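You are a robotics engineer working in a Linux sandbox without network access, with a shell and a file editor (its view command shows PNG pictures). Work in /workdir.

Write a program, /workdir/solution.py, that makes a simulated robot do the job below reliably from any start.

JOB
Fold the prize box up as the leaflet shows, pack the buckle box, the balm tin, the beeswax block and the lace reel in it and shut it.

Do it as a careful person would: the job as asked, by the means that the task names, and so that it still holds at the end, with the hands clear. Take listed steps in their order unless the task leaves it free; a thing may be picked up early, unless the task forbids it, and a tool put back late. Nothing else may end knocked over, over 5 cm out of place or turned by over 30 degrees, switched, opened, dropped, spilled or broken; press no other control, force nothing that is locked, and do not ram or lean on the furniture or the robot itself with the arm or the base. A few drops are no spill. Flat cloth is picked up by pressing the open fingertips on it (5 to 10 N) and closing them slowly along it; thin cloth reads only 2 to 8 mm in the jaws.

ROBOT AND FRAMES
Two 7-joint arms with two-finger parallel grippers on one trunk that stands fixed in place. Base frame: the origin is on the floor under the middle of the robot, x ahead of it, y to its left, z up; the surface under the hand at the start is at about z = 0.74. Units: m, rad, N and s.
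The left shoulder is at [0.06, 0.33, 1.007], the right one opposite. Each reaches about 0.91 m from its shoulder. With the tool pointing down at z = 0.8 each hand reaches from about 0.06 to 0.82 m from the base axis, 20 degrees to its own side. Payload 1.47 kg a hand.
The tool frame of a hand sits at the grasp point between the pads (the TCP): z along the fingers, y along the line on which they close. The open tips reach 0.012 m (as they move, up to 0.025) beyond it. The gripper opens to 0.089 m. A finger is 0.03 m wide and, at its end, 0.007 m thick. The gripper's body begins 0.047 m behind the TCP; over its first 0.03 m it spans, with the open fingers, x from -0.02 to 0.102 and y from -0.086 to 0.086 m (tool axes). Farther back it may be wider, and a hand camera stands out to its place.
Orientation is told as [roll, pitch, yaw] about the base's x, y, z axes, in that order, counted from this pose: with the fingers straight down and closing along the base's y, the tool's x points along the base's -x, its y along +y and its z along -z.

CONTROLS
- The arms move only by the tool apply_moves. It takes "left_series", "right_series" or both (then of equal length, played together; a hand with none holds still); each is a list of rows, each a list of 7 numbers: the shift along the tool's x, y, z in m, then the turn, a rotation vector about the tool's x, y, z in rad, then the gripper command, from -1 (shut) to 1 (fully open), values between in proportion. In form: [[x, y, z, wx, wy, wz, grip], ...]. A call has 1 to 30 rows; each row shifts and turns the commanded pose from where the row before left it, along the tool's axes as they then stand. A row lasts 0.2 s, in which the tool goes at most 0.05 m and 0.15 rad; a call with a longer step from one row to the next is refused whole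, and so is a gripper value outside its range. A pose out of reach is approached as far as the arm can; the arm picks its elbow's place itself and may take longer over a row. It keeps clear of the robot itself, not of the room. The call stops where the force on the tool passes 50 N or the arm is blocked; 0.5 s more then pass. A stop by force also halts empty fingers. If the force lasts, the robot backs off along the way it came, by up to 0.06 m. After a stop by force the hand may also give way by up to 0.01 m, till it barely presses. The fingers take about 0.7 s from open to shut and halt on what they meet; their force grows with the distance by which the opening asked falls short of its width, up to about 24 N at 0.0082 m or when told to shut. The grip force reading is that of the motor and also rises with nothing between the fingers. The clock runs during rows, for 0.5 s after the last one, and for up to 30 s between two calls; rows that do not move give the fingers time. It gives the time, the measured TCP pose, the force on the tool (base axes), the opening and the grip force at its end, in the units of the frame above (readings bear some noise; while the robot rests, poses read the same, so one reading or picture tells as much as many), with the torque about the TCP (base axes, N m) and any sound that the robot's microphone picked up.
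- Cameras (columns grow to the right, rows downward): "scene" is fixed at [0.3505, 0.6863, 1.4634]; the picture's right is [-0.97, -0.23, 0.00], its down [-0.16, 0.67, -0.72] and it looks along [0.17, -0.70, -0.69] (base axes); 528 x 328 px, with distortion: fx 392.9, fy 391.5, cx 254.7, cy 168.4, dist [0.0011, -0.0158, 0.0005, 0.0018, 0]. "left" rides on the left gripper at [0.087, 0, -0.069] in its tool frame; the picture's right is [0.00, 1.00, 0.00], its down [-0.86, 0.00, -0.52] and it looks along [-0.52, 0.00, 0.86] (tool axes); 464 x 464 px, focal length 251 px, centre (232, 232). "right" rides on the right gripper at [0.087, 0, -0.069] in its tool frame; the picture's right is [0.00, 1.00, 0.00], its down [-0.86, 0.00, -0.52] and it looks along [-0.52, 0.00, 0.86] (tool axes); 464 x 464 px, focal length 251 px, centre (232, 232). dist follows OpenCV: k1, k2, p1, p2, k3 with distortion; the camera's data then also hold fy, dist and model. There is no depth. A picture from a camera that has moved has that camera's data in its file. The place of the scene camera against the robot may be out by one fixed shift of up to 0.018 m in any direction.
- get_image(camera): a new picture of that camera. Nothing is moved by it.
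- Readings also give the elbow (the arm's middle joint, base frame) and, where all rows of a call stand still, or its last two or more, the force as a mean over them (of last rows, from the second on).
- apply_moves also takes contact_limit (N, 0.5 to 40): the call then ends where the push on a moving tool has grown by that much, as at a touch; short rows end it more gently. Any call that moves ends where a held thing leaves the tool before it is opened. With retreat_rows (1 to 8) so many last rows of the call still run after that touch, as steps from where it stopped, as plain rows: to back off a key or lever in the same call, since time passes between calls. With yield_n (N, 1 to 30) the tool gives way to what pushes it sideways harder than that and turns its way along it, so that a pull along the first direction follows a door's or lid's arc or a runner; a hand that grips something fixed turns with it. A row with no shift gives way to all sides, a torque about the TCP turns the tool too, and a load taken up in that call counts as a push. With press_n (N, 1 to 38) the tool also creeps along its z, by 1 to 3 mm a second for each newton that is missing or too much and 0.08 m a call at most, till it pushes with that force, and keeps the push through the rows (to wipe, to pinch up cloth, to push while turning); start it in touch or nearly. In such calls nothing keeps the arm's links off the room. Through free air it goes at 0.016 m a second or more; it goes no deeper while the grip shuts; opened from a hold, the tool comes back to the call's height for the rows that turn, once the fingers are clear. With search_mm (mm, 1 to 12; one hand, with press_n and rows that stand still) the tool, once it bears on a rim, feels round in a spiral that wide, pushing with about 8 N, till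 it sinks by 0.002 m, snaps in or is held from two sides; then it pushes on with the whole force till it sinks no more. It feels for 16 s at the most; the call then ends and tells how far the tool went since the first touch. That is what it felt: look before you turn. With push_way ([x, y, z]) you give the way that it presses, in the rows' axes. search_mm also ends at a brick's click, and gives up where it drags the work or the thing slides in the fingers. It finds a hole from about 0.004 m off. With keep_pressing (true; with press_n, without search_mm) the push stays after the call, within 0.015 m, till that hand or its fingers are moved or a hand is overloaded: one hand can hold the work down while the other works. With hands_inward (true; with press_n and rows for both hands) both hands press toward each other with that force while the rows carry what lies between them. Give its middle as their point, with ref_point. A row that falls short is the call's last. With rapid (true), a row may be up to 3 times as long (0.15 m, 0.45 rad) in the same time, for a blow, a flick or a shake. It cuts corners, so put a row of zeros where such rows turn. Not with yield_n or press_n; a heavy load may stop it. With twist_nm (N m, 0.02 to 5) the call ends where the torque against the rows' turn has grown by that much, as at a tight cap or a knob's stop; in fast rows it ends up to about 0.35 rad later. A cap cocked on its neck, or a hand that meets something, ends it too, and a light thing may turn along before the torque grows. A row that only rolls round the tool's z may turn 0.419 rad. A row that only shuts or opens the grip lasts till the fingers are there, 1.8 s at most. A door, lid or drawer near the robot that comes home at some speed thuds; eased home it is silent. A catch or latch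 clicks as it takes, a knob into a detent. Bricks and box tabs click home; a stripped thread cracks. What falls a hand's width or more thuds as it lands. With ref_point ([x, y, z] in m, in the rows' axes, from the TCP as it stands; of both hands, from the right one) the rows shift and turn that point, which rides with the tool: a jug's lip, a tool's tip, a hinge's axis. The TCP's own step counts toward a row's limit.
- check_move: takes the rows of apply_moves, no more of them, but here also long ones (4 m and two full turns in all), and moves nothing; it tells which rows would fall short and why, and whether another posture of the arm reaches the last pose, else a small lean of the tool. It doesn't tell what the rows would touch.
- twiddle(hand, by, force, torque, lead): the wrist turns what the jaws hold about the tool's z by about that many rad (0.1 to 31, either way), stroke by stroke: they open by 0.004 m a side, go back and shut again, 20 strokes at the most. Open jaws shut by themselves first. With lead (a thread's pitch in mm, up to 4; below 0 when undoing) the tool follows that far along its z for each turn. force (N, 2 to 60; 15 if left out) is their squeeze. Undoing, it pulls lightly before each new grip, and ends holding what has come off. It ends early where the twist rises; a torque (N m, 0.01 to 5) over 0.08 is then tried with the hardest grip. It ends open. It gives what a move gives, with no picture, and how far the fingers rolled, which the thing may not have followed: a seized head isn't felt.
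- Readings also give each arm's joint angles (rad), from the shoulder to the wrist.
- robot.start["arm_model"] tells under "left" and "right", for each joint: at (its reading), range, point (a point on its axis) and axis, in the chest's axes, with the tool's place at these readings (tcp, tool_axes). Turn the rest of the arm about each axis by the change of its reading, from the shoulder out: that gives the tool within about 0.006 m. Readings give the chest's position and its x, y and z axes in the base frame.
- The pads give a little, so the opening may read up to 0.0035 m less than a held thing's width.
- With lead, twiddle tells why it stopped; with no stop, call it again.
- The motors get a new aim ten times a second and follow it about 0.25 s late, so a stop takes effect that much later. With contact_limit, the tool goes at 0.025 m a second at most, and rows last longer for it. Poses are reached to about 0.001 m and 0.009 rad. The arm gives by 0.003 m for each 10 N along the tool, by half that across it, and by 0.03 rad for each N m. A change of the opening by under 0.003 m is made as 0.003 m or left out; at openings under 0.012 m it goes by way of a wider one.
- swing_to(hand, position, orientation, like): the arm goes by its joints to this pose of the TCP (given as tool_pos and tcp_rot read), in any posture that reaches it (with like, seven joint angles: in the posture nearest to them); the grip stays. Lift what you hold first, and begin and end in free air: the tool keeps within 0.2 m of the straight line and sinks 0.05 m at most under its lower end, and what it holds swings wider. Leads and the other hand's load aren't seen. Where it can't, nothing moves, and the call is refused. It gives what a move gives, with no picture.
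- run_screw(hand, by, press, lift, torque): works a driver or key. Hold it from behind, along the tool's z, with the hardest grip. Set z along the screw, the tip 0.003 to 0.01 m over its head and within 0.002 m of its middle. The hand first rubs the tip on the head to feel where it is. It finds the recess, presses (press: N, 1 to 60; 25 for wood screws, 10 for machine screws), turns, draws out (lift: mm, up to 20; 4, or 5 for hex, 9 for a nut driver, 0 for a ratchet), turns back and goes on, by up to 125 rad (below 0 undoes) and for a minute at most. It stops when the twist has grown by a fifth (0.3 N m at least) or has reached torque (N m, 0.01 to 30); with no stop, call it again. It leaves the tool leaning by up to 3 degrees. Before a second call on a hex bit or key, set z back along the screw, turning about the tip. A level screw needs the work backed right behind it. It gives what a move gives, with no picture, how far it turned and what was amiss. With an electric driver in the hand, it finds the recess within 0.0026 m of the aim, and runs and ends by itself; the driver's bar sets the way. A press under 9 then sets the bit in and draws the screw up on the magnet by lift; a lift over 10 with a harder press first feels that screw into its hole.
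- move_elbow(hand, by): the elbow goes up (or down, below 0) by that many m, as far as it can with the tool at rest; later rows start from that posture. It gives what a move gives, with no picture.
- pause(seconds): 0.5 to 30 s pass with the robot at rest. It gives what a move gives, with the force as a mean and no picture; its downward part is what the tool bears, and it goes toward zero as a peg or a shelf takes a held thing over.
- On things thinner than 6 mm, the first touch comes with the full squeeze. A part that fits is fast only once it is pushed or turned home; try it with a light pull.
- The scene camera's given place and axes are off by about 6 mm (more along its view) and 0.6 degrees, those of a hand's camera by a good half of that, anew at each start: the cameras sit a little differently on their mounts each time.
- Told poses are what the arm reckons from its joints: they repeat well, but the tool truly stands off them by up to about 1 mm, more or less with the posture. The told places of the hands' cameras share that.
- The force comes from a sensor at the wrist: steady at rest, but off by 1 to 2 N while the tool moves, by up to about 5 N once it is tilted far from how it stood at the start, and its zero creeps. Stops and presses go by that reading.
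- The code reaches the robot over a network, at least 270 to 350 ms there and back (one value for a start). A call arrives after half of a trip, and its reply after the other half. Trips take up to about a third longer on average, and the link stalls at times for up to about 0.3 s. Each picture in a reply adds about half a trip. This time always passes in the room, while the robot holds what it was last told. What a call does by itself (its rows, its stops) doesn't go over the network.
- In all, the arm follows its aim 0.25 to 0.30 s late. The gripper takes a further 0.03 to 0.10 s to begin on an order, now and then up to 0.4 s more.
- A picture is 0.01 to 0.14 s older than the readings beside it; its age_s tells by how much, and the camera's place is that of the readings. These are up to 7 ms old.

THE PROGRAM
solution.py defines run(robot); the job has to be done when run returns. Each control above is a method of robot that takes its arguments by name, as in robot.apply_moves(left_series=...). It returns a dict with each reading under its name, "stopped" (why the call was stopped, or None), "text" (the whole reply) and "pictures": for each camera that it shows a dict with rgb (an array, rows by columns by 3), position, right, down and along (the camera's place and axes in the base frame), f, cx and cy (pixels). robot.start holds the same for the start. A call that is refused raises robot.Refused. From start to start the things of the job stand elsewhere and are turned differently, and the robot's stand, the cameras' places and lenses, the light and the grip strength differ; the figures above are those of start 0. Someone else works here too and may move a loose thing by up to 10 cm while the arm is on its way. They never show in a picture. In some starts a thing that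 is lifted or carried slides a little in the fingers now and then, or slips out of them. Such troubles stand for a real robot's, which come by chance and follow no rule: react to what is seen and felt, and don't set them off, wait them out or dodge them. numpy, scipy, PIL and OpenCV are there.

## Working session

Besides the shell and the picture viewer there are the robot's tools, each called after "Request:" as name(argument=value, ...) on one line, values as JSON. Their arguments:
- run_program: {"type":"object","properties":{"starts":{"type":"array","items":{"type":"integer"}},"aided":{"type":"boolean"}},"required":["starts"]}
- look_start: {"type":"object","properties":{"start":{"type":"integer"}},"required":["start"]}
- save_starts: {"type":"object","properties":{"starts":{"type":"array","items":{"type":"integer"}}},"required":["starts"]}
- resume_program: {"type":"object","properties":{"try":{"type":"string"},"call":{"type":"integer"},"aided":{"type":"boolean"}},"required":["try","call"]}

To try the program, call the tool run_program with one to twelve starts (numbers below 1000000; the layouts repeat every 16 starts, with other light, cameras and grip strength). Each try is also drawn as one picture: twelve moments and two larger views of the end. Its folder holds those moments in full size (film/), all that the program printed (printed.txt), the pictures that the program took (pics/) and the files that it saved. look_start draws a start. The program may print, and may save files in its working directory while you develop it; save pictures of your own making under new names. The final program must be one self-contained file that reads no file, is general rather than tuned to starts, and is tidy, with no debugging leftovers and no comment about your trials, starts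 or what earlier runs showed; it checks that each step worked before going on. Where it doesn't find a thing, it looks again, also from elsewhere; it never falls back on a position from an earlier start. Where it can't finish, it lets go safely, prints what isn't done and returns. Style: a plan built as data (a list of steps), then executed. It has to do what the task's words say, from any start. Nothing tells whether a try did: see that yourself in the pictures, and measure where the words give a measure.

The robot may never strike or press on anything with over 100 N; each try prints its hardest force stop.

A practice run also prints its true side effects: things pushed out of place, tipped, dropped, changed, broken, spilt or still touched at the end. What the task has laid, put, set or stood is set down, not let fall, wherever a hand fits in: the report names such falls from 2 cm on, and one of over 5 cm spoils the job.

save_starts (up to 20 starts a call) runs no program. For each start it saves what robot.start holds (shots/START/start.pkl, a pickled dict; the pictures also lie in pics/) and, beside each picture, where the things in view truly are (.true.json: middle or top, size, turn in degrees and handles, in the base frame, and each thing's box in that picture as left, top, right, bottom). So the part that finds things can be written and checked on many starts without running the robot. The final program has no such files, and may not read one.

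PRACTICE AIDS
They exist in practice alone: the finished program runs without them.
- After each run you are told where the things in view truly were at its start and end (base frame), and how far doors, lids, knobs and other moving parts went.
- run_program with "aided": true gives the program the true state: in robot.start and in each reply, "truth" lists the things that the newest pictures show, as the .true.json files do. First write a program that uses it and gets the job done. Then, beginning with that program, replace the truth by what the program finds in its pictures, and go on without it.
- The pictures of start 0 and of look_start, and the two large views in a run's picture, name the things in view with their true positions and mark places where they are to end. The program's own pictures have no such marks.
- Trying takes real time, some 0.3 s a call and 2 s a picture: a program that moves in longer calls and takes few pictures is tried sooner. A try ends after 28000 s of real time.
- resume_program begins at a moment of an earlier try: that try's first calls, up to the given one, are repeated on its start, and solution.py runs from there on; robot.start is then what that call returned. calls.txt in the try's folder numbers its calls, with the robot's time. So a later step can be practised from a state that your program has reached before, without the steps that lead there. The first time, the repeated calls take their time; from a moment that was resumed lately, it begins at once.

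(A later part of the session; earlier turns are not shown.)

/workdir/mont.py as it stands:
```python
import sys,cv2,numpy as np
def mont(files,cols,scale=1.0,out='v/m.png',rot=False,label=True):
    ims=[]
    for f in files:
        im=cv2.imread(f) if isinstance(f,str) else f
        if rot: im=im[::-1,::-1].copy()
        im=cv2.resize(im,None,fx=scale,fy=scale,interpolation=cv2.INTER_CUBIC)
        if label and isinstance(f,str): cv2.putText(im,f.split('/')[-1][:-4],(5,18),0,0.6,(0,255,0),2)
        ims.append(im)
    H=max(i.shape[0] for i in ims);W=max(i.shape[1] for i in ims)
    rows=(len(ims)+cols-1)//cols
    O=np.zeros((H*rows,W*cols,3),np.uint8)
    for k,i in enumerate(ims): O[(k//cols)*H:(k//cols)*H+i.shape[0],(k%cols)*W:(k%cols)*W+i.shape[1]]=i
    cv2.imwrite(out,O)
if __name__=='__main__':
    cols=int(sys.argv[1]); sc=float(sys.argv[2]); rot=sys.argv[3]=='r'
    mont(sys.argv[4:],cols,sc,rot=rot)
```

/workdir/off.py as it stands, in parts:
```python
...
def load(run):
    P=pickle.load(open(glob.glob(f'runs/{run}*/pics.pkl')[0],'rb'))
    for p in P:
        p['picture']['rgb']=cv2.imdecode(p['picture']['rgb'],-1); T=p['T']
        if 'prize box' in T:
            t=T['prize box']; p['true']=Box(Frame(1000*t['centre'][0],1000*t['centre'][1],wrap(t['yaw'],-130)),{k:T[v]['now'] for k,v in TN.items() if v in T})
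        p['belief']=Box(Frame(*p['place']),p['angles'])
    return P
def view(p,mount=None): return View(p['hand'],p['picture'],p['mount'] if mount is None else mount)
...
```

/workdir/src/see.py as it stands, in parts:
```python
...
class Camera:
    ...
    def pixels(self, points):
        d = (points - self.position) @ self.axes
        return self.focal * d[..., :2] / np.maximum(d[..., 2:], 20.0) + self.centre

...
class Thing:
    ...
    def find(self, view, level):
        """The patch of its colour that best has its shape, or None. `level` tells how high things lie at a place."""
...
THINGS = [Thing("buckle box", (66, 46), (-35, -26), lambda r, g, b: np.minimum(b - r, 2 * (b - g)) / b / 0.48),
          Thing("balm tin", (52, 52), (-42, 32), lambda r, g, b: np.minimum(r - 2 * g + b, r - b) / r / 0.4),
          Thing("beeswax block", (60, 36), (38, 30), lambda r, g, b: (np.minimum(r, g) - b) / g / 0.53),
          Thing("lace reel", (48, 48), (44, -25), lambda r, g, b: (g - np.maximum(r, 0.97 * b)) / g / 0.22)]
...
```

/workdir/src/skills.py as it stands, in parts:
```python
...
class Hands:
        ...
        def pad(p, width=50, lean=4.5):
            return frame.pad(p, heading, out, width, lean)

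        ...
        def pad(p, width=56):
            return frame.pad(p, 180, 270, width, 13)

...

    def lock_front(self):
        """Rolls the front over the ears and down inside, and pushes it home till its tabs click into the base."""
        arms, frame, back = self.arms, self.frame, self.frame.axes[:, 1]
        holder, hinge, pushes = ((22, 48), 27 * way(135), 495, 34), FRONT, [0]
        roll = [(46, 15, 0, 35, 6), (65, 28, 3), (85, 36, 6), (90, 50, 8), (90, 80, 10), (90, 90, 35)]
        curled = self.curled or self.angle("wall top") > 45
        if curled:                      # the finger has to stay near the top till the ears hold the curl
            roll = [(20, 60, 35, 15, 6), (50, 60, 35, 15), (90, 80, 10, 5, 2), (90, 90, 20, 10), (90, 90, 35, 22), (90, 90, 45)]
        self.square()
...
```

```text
start 1056: the program ran to its end; ended at 931 s after 367 calls; force stops 0; side effects: none; picture: runs/065_start1056/film.png
truly, at the start (base frame, m): prize box middle [0.533, -0.099, 0.741], turned -129.0 degrees; buckle box middle [0.447, 0.219, 0.762], turned 69.0 degrees; prize box inside top [0.534, -0.101, 0.743], turned -129.0 degrees; balm tin middle [0.55, 0.18, 0.762], turned 69.0 degrees; beeswax block middle [0.586, 0.273, 0.761], turned 69.0 degrees; lace reel middle [0.483, 0.313, 0.762], turned 69.0 degrees; prize box right side middle [0.459, -0.189, 0.741], turned to 0.0 degrees (shut 90.0, open 0.0); prize box right front ear middle [0.38, -0.125, 0.741], turned to -0.0 degrees (shut 90.0, open 0.0); prize box front wall middle [0.454, -0.035, 0.741], turned to -0.0 degrees (shut 90.0, open 0.0); prize box wall top middle [0.433, -0.018, 0.741], turned to -0.0 degrees (shut 90.0, open 0.0); prize box inner wall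 middle [0.411, 0.0, 0.741], turned to -0.0 degrees (shut 90.0, open 0.0); small prize board middle [0.512, 0.248, 0.746], turned 69.0 degrees; prize box right back ear middle [0.537, -0.253, 0.741], turned to 0.0 degrees (shut 90.0, open 0.0); prize box back wall middle [0.611, -0.164, 0.741], turned to -0.0 degrees (shut 90.0, open 0.0); prize box left side middle [0.606, -0.01, 0.741], turned to 0.0 degrees (shut 90.0, open 0.0); prize box left front ear middle [0.527, 0.055, 0.741], turned to -0.0 degrees (shut 90.0, open 0.0)
truly, at the end (base frame, m): lace reel middle [0.368, -0.05, 0.753], turned 113.0 degrees; prize box back wall middle [0.409, -0.154, 0.766], turned to 87.2 degrees (shut 90.0, open 0.0); prize box lid middle [0.41, -0.084, 0.794], turned to 90.3 degrees (shut 90.0, open 0.0); prize box left side middle [0.502, -0.078, 0.766], turned to 89.9 degrees (shut 90.0, open 0.0); small prize board middle [0.512, 0.248, 0.746], turned 69.0 degrees; prize box right lid wing middle [0.324, -0.079, 0.775], turned to 93.9 degrees (shut 90.0, open 0.0); prize box right side middle [0.318, -0.075, 0.766], turned to 89.2 degrees (shut 90.0, open 0.0); prize box wall top middle [0.411, -0.003, 0.791], turned to 88.1 degrees (shut 90.0, open 0.0); prize box front wall middle [0.411, 0.001, 0.766], turned to 89.4 degrees (shut 90.0, open 0.0)
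truly, parts that move: prize box right side turns from 90 (shut) to 0 (open) degrees: 0 at the start, 0 to 154.1 on the way, 89.2 at the end; prize box right front ear turns from 90 (shut) to 0 (open) degrees: -0 at the start, -57 to 139 on the way, 89.6 at the end; prize box front wall turns from 90 (shut) to 0 (open) degrees: -0 at the start, -0 to 90.8 on the way, 89.4 at the end; prize box wall top turns from 90 (shut) to 0 (open) degrees: -0 at the start, -0 to 98.1 on the way, 88.1 at the end; prize box inner wall turns from 90 (shut) to 0 (open) degrees: -0 at the start, -0.5 to 100.6 on the way, 91.1 at the end; prize box right back ear turns from 90 (shut) to 0 (open) degrees: 0 at the start, -57 to 141.5 on the way, 89.4 at the end; prize box back wall turns from 90 (shut) to 0 (open) degrees: -0 at the start, -0.3 to 90.5 on the way, 87.2 at the end; prize box left side turns from 90 (shut) to 0 (open) degrees: 0 at the start, 0 to 154.4 on the way, 89.9 at the end
  look 19 t=41 [455. -78. -98.] s=0.57/960 err(-1.9,12.1,1.8)
  look 21 t=46 [ 455.  -76. -100.] s=0.63/1257 err(-4.2,11.0,0.2)
  look 364 t=920 [ 411.  -81. -181.] s=0.77/2435 err(-1.3,4.6,-0.4) BW=93/87 LID=78/90 FL=81/89

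start 50: the program ran to its end; ended at 979 s after 388 calls; force stops 1, the hardest at 50 N; side effects: none; picture: runs/065_start50/film.png
truly, at the start (base frame, m): prize box middle [0.481, -0.193, 0.741], turned -109.0 degrees; buckle box middle [0.438, 0.113, 0.762], turned 73.0 degrees; prize box inside top [0.483, -0.194, 0.743], turned -109.0 degrees; balm tin middle [0.543, 0.082, 0.762], turned 73.0 degrees; beeswax block middle [0.572, 0.177, 0.761], turned 73.0 degrees; lace reel middle [0.467, 0.209, 0.762], turned 73.0 degrees; small prize board middle [0.5, 0.147, 0.746], turned 73.0 degrees; prize box front wall middle [0.386, -0.16, 0.741], turned to -0.0 degrees (shut 90.0, open 0.0); prize box right side middle [0.443, -0.303, 0.741], turned to 0.0 degrees (shut 90.0, open 0.0); prize box wall top middle [0.359, -0.151, 0.741], turned to -0.0 degrees (shut 90.0, open 0.0); prize box right front ear middle [0.347, -0.27, 0.741], turned to -0.0 degrees (shut 90.0, open 0.0); prize box back wall middle [0.577, -0.226, 0.741], turned to -0.0 degrees (shut 90.0, open 0.0); prize box inner wall middle [0.333, -0.142, 0.741], turned to 0.0 degrees (shut 90.0, open 0.0); prize box left side middle [0.519, -0.084, 0.741], turned to 0.0 degrees (shut 90.0, open 0.0); prize box right back ear middle [0.539, -0.336, 0.741], turned to 0.0 degrees (shut 90.0, open 0.0); prize box left front ear middle [0.422, -0.05, 0.741], turned to -0.0 degrees (shut 90.0, open 0.0)
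truly, at the end (base frame, m): lace reel middle [0.368, -0.142, 0.753], turned 116.0 degrees; prize box back wall middle [0.41, -0.248, 0.766], turned to 87.1 degrees (shut 90.0, open 0.0); prize box lid middle [0.411, -0.177, 0.795], turned to 89.1 degrees (shut 90.0, open 0.0); prize box left side middle [0.503, -0.172, 0.766], turned to 89.9 degrees (shut 90.0, open 0.0); small prize board middle [0.5, 0.147, 0.746], turned 73.0 degrees; prize box right lid wing middle [0.326, -0.171, 0.777], turned to 93.2 degrees (shut 90.0, open 0.0); prize box right side middle [0.32, -0.168, 0.766], turned to 89.2 degrees (shut 90.0, open 0.0)
truly, parts that move: prize box front wall turns from 90 (shut) to 0 (open) degrees: -0 at the start, -0 to 90.8 on the way, 89.4 at the end; prize box right side turns from 90 (shut) to 0 (open) degrees: 0 at the start, 0 to 153.5 on the way, 89.2 at the end; prize box wall top turns from 90 (shut) to 0 (open) degrees: -0 at the start, -1.1 to 97.8 on the way, 88.4 at the end; prize box right front ear turns from 90 (shut) to 0 (open) degrees: -0 at the start, -54.7 to 138.9 on the way, 89.6 at the end; prize box back wall turns from 90 (shut) to 0 (open) degrees: -0 at the start, -0.2 to 90.5 on the way, 87.1 at the end; prize box inner wall turns from 90 (shut) to 0 (open) degrees: 0 at the start, -1.7 to 98.6 on the way, 90.7 at the end; prize box left side turns from 90 (shut) to 0 (open) degrees: 0 at the start, 0 to 154.8 on the way, 89.9 at the end; prize box right back ear turns from 90 (shut) to 0 (open) degrees: 0 at the start, -54.7 to 144.6 on the way, 89.4 at the end
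   ! pack 800.0 stopped in row 8 (left hand): the held thing left the tool; the commanded pose is now the measured one
pack the balm tin: stopped in row 8 (left hand): the held thing left the tool; the commanded pose is now the measured one

start 51: the program ran to its end; ended at 926 s after 368 calls; force stops 0; side effects: none; picture: runs/065_start51/film.png
truly, at the start (base frame, m): prize box middle [0.57, -0.238, 0.741], turned -166.0 degrees; buckle box middle [0.661, 0.116, 0.762], turned -180.0 degrees; prize box inside top [0.571, -0.24, 0.743], turned -166.0 degrees; balm tin middle [0.661, 0.226, 0.762], turned -180.0 degrees; beeswax block middle [0.561, 0.226, 0.761], turned -180.0 degrees; lace reel middle [0.561, 0.116, 0.762], turned -180.0 degrees; prize box right front ear middle [0.433, -0.167, 0.741], turned to -0.0 degrees (shut 90.0, open 0.0); prize box right side middle [0.458, -0.267, 0.741], turned to 0.0 degrees (shut 90.0, open 0.0); prize box front wall middle [0.545, -0.14, 0.741], turned to -0.0 degrees (shut 90.0, open 0.0); small prize board middle [0.611, 0.166, 0.746], turned -180.0 degrees; prize box wall top middle [0.538, -0.113, 0.741], turned to -0.0 degrees (shut 90.0, open 0.0); prize box inner wall middle [0.532, -0.086, 0.741], turned to -0.0 degrees (shut 90.0, open 0.0); prize box right back ear middle [0.482, -0.364, 0.741], turned to 0.0 degrees (shut 90.0, open 0.0); prize box back wall middle [0.595, -0.336, 0.741], turned to -0.0 degrees (shut 90.0, open 0.0); prize box left front ear middle [0.658, -0.11, 0.741], turned to -0.0 degrees (shut 90.0, open 0.0); prize box left side middle [0.683, -0.21, 0.741], turned to 0.0 degrees (shut 90.0, open 0.0)
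truly, at the end (base frame, m): lace reel middle [0.405, -0.128, 0.753], turned -135.0 degrees; prize box back wall middle [0.451, -0.232, 0.766], turned to 87.2 degrees (shut 90.0, open 0.0); prize box lid middle [0.45, -0.162, 0.794], turned to 89.7 degrees (shut 90.0, open 0.0); prize box left side middle [0.542, -0.154, 0.766], turned to 89.7 degrees (shut 90.0, open 0.0); prize box right lid wing middle [0.365, -0.158, 0.776], turned to 94.0 degrees (shut 90.0, open 0.0); small prize board middle [0.611, 0.166, 0.746], turned -180.0 degrees; prize box right side middle [0.359, -0.154, 0.766], turned to 89.2 degrees (shut 90.0, open 0.0); prize box wall top middle [0.45, -0.081, 0.791], turned to 88.0 degrees (shut 90.0, open 0.0); prize box front wall middle [0.45, -0.077, 0.766], turned to 89.4 degrees (shut 90.0, open 0.0)
truly, parts that move: prize box right front ear turns from 90 (shut) to 0 (open) degrees: -0 at the start, -54.4 to 140.1 on the way, 89.6 at the end; prize box right side turns from 90 (shut) to 0 (open) degrees: 0 at the start, 0 to 153.4 on the way, 89.2 at the end; prize box front wall turns from 90 (shut) to 0 (open) degrees: -0 at the start, -0 to 91.1 on the way, 89.4 at the end; prize box wall top turns from 90 (shut) to 0 (open) degrees: -0 at the start, -1.3 to 97.3 on the way, 88 at the end; prize box inner wall turns from 90 (shut) to 0 (open) degrees: -0 at the start, -1.9 to 108.4 on the way, 91.1 at the end; prize box right back ear turns from 90 (shut) to 0 (open) degrees: 0 at the start, -54.4 to 146.6 on the way, 89.4 at the end; prize box back wall turns from 90 (shut) to 0 (open) degrees: -0 at the start, -0.1 to 90.5 on the way, 87.2 at the end; prize box left front ear turns from 90 (shut) to 0 (open) degrees: -0 at the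 start, -57.8 to 142 on the way, 89.6 at the end
  look 20 t=46 [ 462. -156. -102.] s=0.97/841 err(1.3,-5.9,-0.2)

start 52: the program ran to its end; ended at 922 s after 372 calls; force stops 0; side effects: none; picture: runs/065_start52/film.png
truly, at the start (base frame, m): prize box middle [0.524, -0.051, 0.741], turned -161.0 degrees; buckle box middle [0.614, 0.404, 0.762], turned -39.0 degrees; prize box inside top [0.524, -0.052, 0.743], turned -161.0 degrees; balm tin middle [0.546, 0.318, 0.762], turned -39.0 degrees; beeswax block middle [0.624, 0.255, 0.761], turned -39.0 degrees; lace reel middle [0.693, 0.341, 0.762], turned -39.0 degrees; prize box front wall middle [0.491, 0.045, 0.741], turned to -0.0 degrees (shut 90.0, open 0.0); prize box right side middle [0.414, -0.088, 0.741], turned to 0.0 degrees (shut 90.0, open 0.0); prize box right front ear middle [0.381, 0.009, 0.741], turned to -0.0 degrees (shut 90.0, open 0.0); prize box wall top middle [0.482, 0.072, 0.741], turned to -0.0 degrees (shut 90.0, open 0.0); prize box inner wall middle [0.473, 0.097, 0.741], turned to -0.0 degrees (shut 90.0, open 0.0); small prize board middle [0.622, 0.333, 0.746], turned -39.0 degrees; prize box back wall middle [0.556, -0.146, 0.741], turned to -0.0 degrees (shut 90.0, open 0.0); prize box right back ear middle [0.447, -0.184, 0.741], turned to 0.0 degrees (shut 90.0, open 0.0); prize box left front ear middle [0.6, 0.084, 0.741], turned to -0.0 degrees (shut 90.0, open 0.0); prize box left side middle [0.634, -0.013, 0.741], turned to 0.0 degrees (shut 90.0, open 0.0)
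truly, at the end (base frame, m): prize box middle [0.491, -0.05, 0.741], turned 180.0 degrees; lace reel middle [0.445, -0.027, 0.753], turned 7.0 degrees; prize box back wall middle [0.491, -0.128, 0.766], turned to 87.2 degrees (shut 90.0, open 0.0); prize box lid middle [0.491, -0.058, 0.794], turned to 89.7 degrees (shut 90.0, open 0.0); prize box left side middle [0.583, -0.051, 0.766], turned to 89.2 degrees (shut 90.0, open 0.0); small prize board middle [0.622, 0.333, 0.746], turned -39.0 degrees; prize box right lid wing middle [0.405, -0.054, 0.776], turned to 93.3 degrees (shut 90.0, open 0.0); prize box right side middle [0.399, -0.05, 0.766], turned to 89.9 degrees (shut 90.0, open 0.0); prize box wall top middle [0.491, 0.023, 0.791], turned to 88.8 degrees (shut 90.0, open 0.0); prize box front wall middle [0.491, 0.026, 0.766], turned to 89.4 degrees (shut 90.0, open 0.0)
truly, parts that move: prize box front wall turns from 90 (shut) to 0 (open) degrees: -0 at the start, -0 to 90.8 on the way, 89.4 at the end; prize box right side turns from 90 (shut) to 0 (open) degrees: 0 at the start, 0 to 154.2 on the way, 89.9 at the end; prize box right front ear turns from 90 (shut) to 0 (open) degrees: -0 at the start, -57.3 to 143.5 on the way, 89.6 at the end; prize box wall top turns from 90 (shut) to 0 (open) degrees: -0 at the start, -0 to 98.5 on the way, 88.8 at the end; prize box inner wall turns from 90 (shut) to 0 (open) degrees: -0 at the start, -0.1 to 107.9 on the way, 90.3 at the end; prize box back wall turns from 90 (shut) to 0 (open) degrees: -0 at the start, -0 to 90.5 on the way, 87.2 at the end; prize box right back ear turns from 90 (shut) to 0 (open) degrees: 0 at the start, -57.3 to 148.7 on the way, 89.4 at the end; prize box left front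 ear turns from 90 (shut) to 0 (open) degrees: -0 at the start, -60.1 to 138.3 on the way, 89.6 at the end

start 53: the program ran to its end; ended at 951 s after 367 calls; force stops 0; side effects: none; picture: runs/065_start53/film.png
truly, at the start (base frame, m): prize box middle [0.469, -0.157, 0.741], turned -111.0 degrees; buckle box middle [0.633, 0.221, 0.762], turned -136.0 degrees; prize box inside top [0.47, -0.157, 0.743], turned -111.0 degrees; balm tin middle [0.556, 0.3, 0.762], turned -136.0 degrees; beeswax block middle [0.484, 0.23, 0.761], turned -136.0 degrees; lace reel middle [0.561, 0.151, 0.762], turned -136.0 degrees; prize box front wall middle [0.374, -0.121, 0.741], turned to -0.0 degrees (shut 90.0, open 0.0); prize box left side middle [0.509, -0.048, 0.741], turned to 0.0 degrees (shut 90.0, open 0.0); prize box left front ear middle [0.414, -0.012, 0.741], turned to -0.0 degrees (shut 90.0, open 0.0); prize box wall top middle [0.348, -0.111, 0.741], turned to -0.0 degrees (shut 90.0, open 0.0); prize box inner wall middle [0.322, -0.101, 0.741], turned to -0.0 degrees (shut 90.0, open 0.0); prize box back wall middle [0.563, -0.192, 0.741], turned to -0.0 degrees (shut 90.0, open 0.0); prize box left back ear middle [0.604, -0.084, 0.741], turned to 0.0 degrees (shut 90.0, open 0.0); prize box right side middle [0.428, -0.265, 0.741], turned to 0.0 degrees (shut 90.0, open 0.0); prize box right front ear middle [0.332, -0.229, 0.741], turned to -0.0 degrees (shut 90.0, open 0.0); small prize board middle [0.562, 0.222, 0.746], turned -136.0 degrees
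truly, at the end (base frame, m): lace reel middle [0.317, -0.095, 0.753], turned -87.0 degrees; prize box back wall middle [0.36, -0.194, 0.766], turned to 87.2 degrees (shut 90.0, open 0.0); prize box lid middle [0.361, -0.124, 0.794], turned to 89.6 degrees (shut 90.0, open 0.0); prize box left side middle [0.453, -0.117, 0.766], turned to 89.2 degrees (shut 90.0, open 0.0); prize box right lid wing middle [0.275, -0.119, 0.776], turned to 94.3 degrees (shut 90.0, open 0.0); prize box right side middle [0.269, -0.116, 0.766], turned to 89.3 degrees (shut 90.0, open 0.0); prize box wall top middle [0.362, -0.043, 0.791], turned to 89.1 degrees (shut 90.0, open 0.0); small prize board middle [0.562, 0.222, 0.746], turned -136.0 degrees
truly, parts that move: prize box front wall turns from 90 (shut) to 0 (open) degrees: -0 at the start, -0 to 90.8 on the way, 89.4 at the end; prize box left side turns from 90 (shut) to 0 (open) degrees: 0 at the start, 0 to 152.7 on the way, 89.2 at the end; prize box left front ear turns from 90 (shut) to 0 (open) degrees: -0 at the start, -52.1 to 140.2 on the way, 89.6 at the end; prize box wall top turns from 90 (shut) to 0 (open) degrees: -0 at the start, -0.9 to 98 on the way, 89.1 at the end; prize box inner wall turns from 90 (shut) to 0 (open) degrees: -0 at the start, -1.5 to 100.2 on the way, 90 at the end; prize box back wall turns from 90 (shut) to 0 (open) degrees: -0 at the start, -0.1 to 90.5 on the way, 87.2 at the end; prize box left back ear turns from 90 (shut) to 0 (open) degrees: 0 at the start, -52.1 to 143.5 on the way, 89.4 at the end; prize box right side turns from 90 (shut) to 0 (open) degrees: 0 at the start, 0 to 154.3 on the way, 89.3 at the end

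start 61: the program ran to its end; ended at 919 s after 371 calls; force stops 0; side effects: none; picture: runs/065_start61/film.png
truly, at the start (base frame, m): prize box middle [0.493, -0.141, 0.741], turned -109.0 degrees; buckle box middle [0.765, 0.209, 0.762], turned -105.0 degrees; prize box inside top [0.495, -0.142, 0.743], turned -109.0 degrees; balm tin middle [0.659, 0.237, 0.762], turned -105.0 degrees; beeswax block middle [0.633, 0.141, 0.761], turned -105.0 degrees; lace reel middle [0.739, 0.112, 0.762], turned -105.0 degrees; prize box front wall middle [0.397, -0.108, 0.741], turned to -0.0 degrees (shut 90.0, open 0.0); prize box wall top middle [0.371, -0.099, 0.741], turned to -0.0 degrees (shut 90.0, open 0.0); prize box right side middle [0.455, -0.251, 0.741], turned to 0.0 degrees (shut 90.0, open 0.0); prize box right front ear middle [0.359, -0.218, 0.741], turned to -0.0 degrees (shut 90.0, open 0.0); prize box inner wall middle [0.345, -0.09, 0.741], turned to -0.0 degrees (shut 90.0, open 0.0); prize box left side middle [0.531, -0.031, 0.741], turned to 0.0 degrees (shut 90.0, open 0.0); prize box left front ear middle [0.434, 0.002, 0.741], turned to -0.0 degrees (shut 90.0, open 0.0); small prize board middle [0.703, 0.173, 0.746], turned -105.0 degrees; prize box back wall middle [0.589, -0.174, 0.741], turned to -0.0 degrees (shut 90.0, open 0.0); prize box right back ear middle [0.551, -0.284, 0.741], turned to 0.0 degrees (shut 90.0, open 0.0)
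truly, at the end (base frame, m): lace reel middle [0.405, -0.107, 0.753], turned 152.0 degrees; prize box back wall middle [0.45, -0.21, 0.766], turned to 87.2 degrees (shut 90.0, open 0.0); prize box lid middle [0.45, -0.139, 0.795], turned to 89.4 degrees (shut 90.0, open 0.0); prize box left side middle [0.542, -0.132, 0.766], turned to 89.5 degrees (shut 90.0, open 0.0); prize box right lid wing middle [0.364, -0.135, 0.776], turned to 92.1 degrees (shut 90.0, open 0.0); prize box right side middle [0.358, -0.131, 0.766], turned to 89.2 degrees (shut 90.0, open 0.0); prize box wall top middle [0.451, -0.058, 0.791], turned to 88.6 degrees (shut 90.0, open 0.0); prize box front wall middle [0.451, -0.055, 0.766], turned to 89.4 degrees (shut 90.0, open 0.0); small prize board middle [0.703, 0.173, 0.746], turned -105.0 degrees
truly, parts that move: prize box front wall turns from 90 (shut) to 0 (open) degrees: -0 at the start, -0 to 90.9 on the way, 89.4 at the end; prize box wall top turns from 90 (shut) to 0 (open) degrees: -0 at the start, -0.8 to 97.9 on the way, 88.6 at the end; prize box right side turns from 90 (shut) to 0 (open) degrees: 0 at the start, 0 to 154.5 on the way, 89.2 at the end; prize box right front ear turns from 90 (shut) to 0 (open) degrees: -0 at the start, -58.2 to 142.6 on the way, 89.6 at the end; prize box inner wall turns from 90 (shut) to 0 (open) degrees: -0 at the start, -1.4 to 103.7 on the way, 90.6 at the end; prize box left side turns from 90 (shut) to 0 (open) degrees: 0 at the start, 0 to 153.6 on the way, 89.5 at the end; prize box left front ear turns from 90 (shut) to 0 (open) degrees: -0 at the start, -55.2 to 142.2 on the way, 89.6 at the end; prize box back wall turns from 90 (shut) to 0 (open) degrees: -0 at the start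, -0.2 to 90.5 on the way, 87.2 at the end
  look 368 t=906 [ 449. -132. -180.] s=0.86/2178 err(0.9,-0.4,-0.2) RBE=83/89 BW=77/87 LID=95/89 FL=75/90
```

```bash
cd /workdir; awk '/^\[4\]/,/^\[5\]/' runs/065_start70/moves.txt | grep -E "lock_front|lift_front|felt" | sed -E 's/ t=[0-9.]+//; s/lock_front //; s/ q[-0-9,]+//' | cut -c1-150; grep -B3 -A3 "passed its" runs/065_start50/moves.txt | sed -E 's/ t=[0-9.]+//; s/ q[-0-9,]+//' | cut -c1-190; cat > t32.py <<'EOF'
exec(open('off.py').read())
P=[p for p in load('065_start1004') if p['step']=='pack the beeswax block']
print([(p['n'],p['by'][1],p['hand']) for p in P][:14]); th=THINGS[2]; ims=[]
for p in P[2:12]:
    t=p['T'][th.name]; v=view(p); c=1000*np.array(t['centre']); px=v.camera.pixels(c)
    if 0<px[0]<464 and 0<px[1]<400:
        print(p['n'],t['centre'],t['tilt'],px.round(),th.find(v,lambda q:0))
        ims.append(cv2.resize(np.pad(v.rgb.clip(0,255).astype(np.uint8),((60,60),(60,60),(0,0)))[int(px[1]):int(px[1])+120,int(px[0]):int(px[0])+120,::-1],None,fx=2,fy=2,interpolation=cv2.INTER_CUBIC))
mont(ims[:5],5)
EOF
python t32.py
```

```text
    felt -5.6 4.0
147 lift_front lF(1,2,24) R(0,-83,90) e1 w56 rF(-1,-1,-1) box(3,6) -0/0 RS=83 LS=85 RFE=84 LFE=85 FW=58 WT=9 IW=8 
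148 lift_front lF(1,2,24) R(1,-52,96) e1 w51 rF(1,-2,-1) box(3,6) -0/0 RFE=88 LFE=88 FW=81 WT=7 IW=6 
149 lift_front lF(2,2,24) R(0,-14,79) e1 w40 rF(0,-3,2) box(3,6) -0/0 RFE=95 LFE=97 FW=91 WT=45 IW=13 
150 lift_front lF(1,2,24) rF(0,-3,2) box(3,6) -0/0 
151 lift_front lF(1,2,24) R(-0,-98,109) e1 w40 box(2,6) -0/0 RFE=81 LFE=83 FW=49 WT=22 IW=1 
152 lift_front lF(1,2,24) R(-0,-98,109) e1 box(2,6) -0/0 
153 lF(1,2,24) R(34,-144,59) e1 box(2,6) -0/0 
154 lF(1,1,25) R(32,-18,58) e2 rF(2,-3,4) box(2,6) -0/0 RFE=100 LFE=101 FW=91 WT=59 IW=25 
155 lF(1,5,23) R(33,-28,12) e2 rF(4,-2,4) box(2,6) -0/0 RS=88 LS=88 RFE=89 LFE=89 FW=88 WT=69 IW=84 
156 L(33,43,8) e22 lF(-2,-3,28) R(32,-31,9) e2 rF(0,2,1) box(2,6) -0/0 IW=89 
157 L(33,43,8) e22 lF(-2,-3,28) R(32,-35,6) e1 rF(-0,2,2) box(2,6) -0/0 IW=94 
158 L(33,43,8) e22 lF(-2,-3,28) R(33,-38,5) e1 rF(1,2,2) box(2,6) -0/0 IW=97 
159 L(33,43,8) e22 lF(-1,-1,26) R(33,-40,6) e1 rF(1,3,0) box(2,6) -0/0 IW=100 
160 L(33,43,8) e22 lF(-0,-2,26) R(33,-44,6) e1 rF(1,3,0) box(2,6) -0/0 IW=104 
161 L(33,43,8) e22 lF(-1,-2,26) R(33,-46,7) e2 rF(1,4,0) box(2,6) -0/0 FW=90 IW=107 
162 L(33,43,8) e21 lF(-1,-4,27) R(33,-48,7) e2 rF(2,6,-0) box(2,6) -0/0 IW=111 
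163 L(33,43,8) e21 lF(-1,-3,26) R(32,-48,2) e6 rF(5,-1,17) box(2,6) -0/0 
164 L(33,43,8) e22 lF(-0,1,25) R(32,-48,2) e5 rF(6,6,10) box(2,6) -0/0 
165 L(-55,-67,60) e3 lF(-1,-1,7) rF(4,2,10) box(1,3) -0/0 
166 L(-55,-66,60) e6 lF(-2,-2,11) rF(4,2,10) box(1,3) -0/0 IW=109 
167 L(-55,-66,59) e8 lF(-3,-4,16) rF(4,2,10) box(1,3) -0/0 WT=79 IW=101 
168 L(-55,-66,59) e11 lF(-4,-5,21) rF(4,2,10) box(1,3) -0/0 heard: click, click
169 L(-55,-66,59) e14 lF(-5,-8,27) rF(4,3,10) box(1,3) -0/0 WT=81 IW=99 
170 L(-55,-65,58) e16 lF(-6,-10,31) rF(4,3,10) box(1,3) -0/0 RS=89 LS=89 WT=84 IW=95 
171 L(-55,-67,85) e1 R(31,-41,5) e1 box(0,6) -0/0 WT=87 IW=92 
147 lock_front L(34,41,9) e21 lF(-7,-13,33) R(31,-39,8) e20 rF(8,25,17) box(2,3) 0/0 WT=87 IW=77 
148 lock_front L(34,41,9) e21 lF(-7,-14,33) R(31,-42,8) e20 rF(8,26,17) box(2,3) 0/0 WT=79 IW=89 
149 lock_front L(33,41,9) e21 lF(-7,-13,33) R(31,-45,8) e20 rF(9,26,17) box(2,3) 0/0 WT=74 IW=97 
150 lock_front L(33,41,10) e21 R(31,-49,7) e18 box(3,-2) 0/0 WT=80 heard: click, click | stopped in row 2 (left hand): the force on the tool passed its limit at 50 N (the readings are from a
151 lock_front L(34,41,10) e1 lF(0,1,1) R(31,-49,3) e6 rF(4,-5,15) box(3,-2) 0/0 
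152 lock_front L(34,40,9) e22 lF(-2,-1,28) R(30,-51,3) e5 rF(2,3,7) box(3,-2) 0/0 
153 lock_front L(-55,-68,57) e2 lF(-1,2,4) rF(1,0,8) box(1,-4) 0/0 
[(334, 'seek', 'left'), (336, 'pick', 'left'), (339, 'pick', 'left'), (347, 'over_box', 'right'), (350, 'seek', 'left'), (352, 'survey', 'left'), (353, 'survey', 'right'), (355, 'survey', 'left'), (356, 'survey', 'right'), (358, 'survey', 'left'), (359, 'survey', 'right'), (362, 'survey', 'left'), (363, 'survey', 'right'), (365, 'survey', 'left')]
339 [0.673, 0.194, 0.761] 0 [235. 300.] Sighting(miss=np.float64(1.6658153423446254), place=array([662.7, 194.2, 740. ]), yaw=95.0)
347 [0.505, 0.004, 0.755] 20 [21. 24.] None
350 [0.505, 0.004, 0.755] 20 [437. 270.] None
352 [0.505, 0.004, 0.755] 20 [ 75. 241.] None
353 [0.505, 0.004, 0.755] 20 [324. 239.] None
356 [0.505, 0.004, 0.755] 20 [382.  26.] None
358 [0.505, 0.004, 0.755] 20 [160. 244.] None
359 [0.505, 0.004, 0.755] 20 [409. 240.] None
362 [0.505, 0.004, 0.755] 20 [118.  33.] None
```

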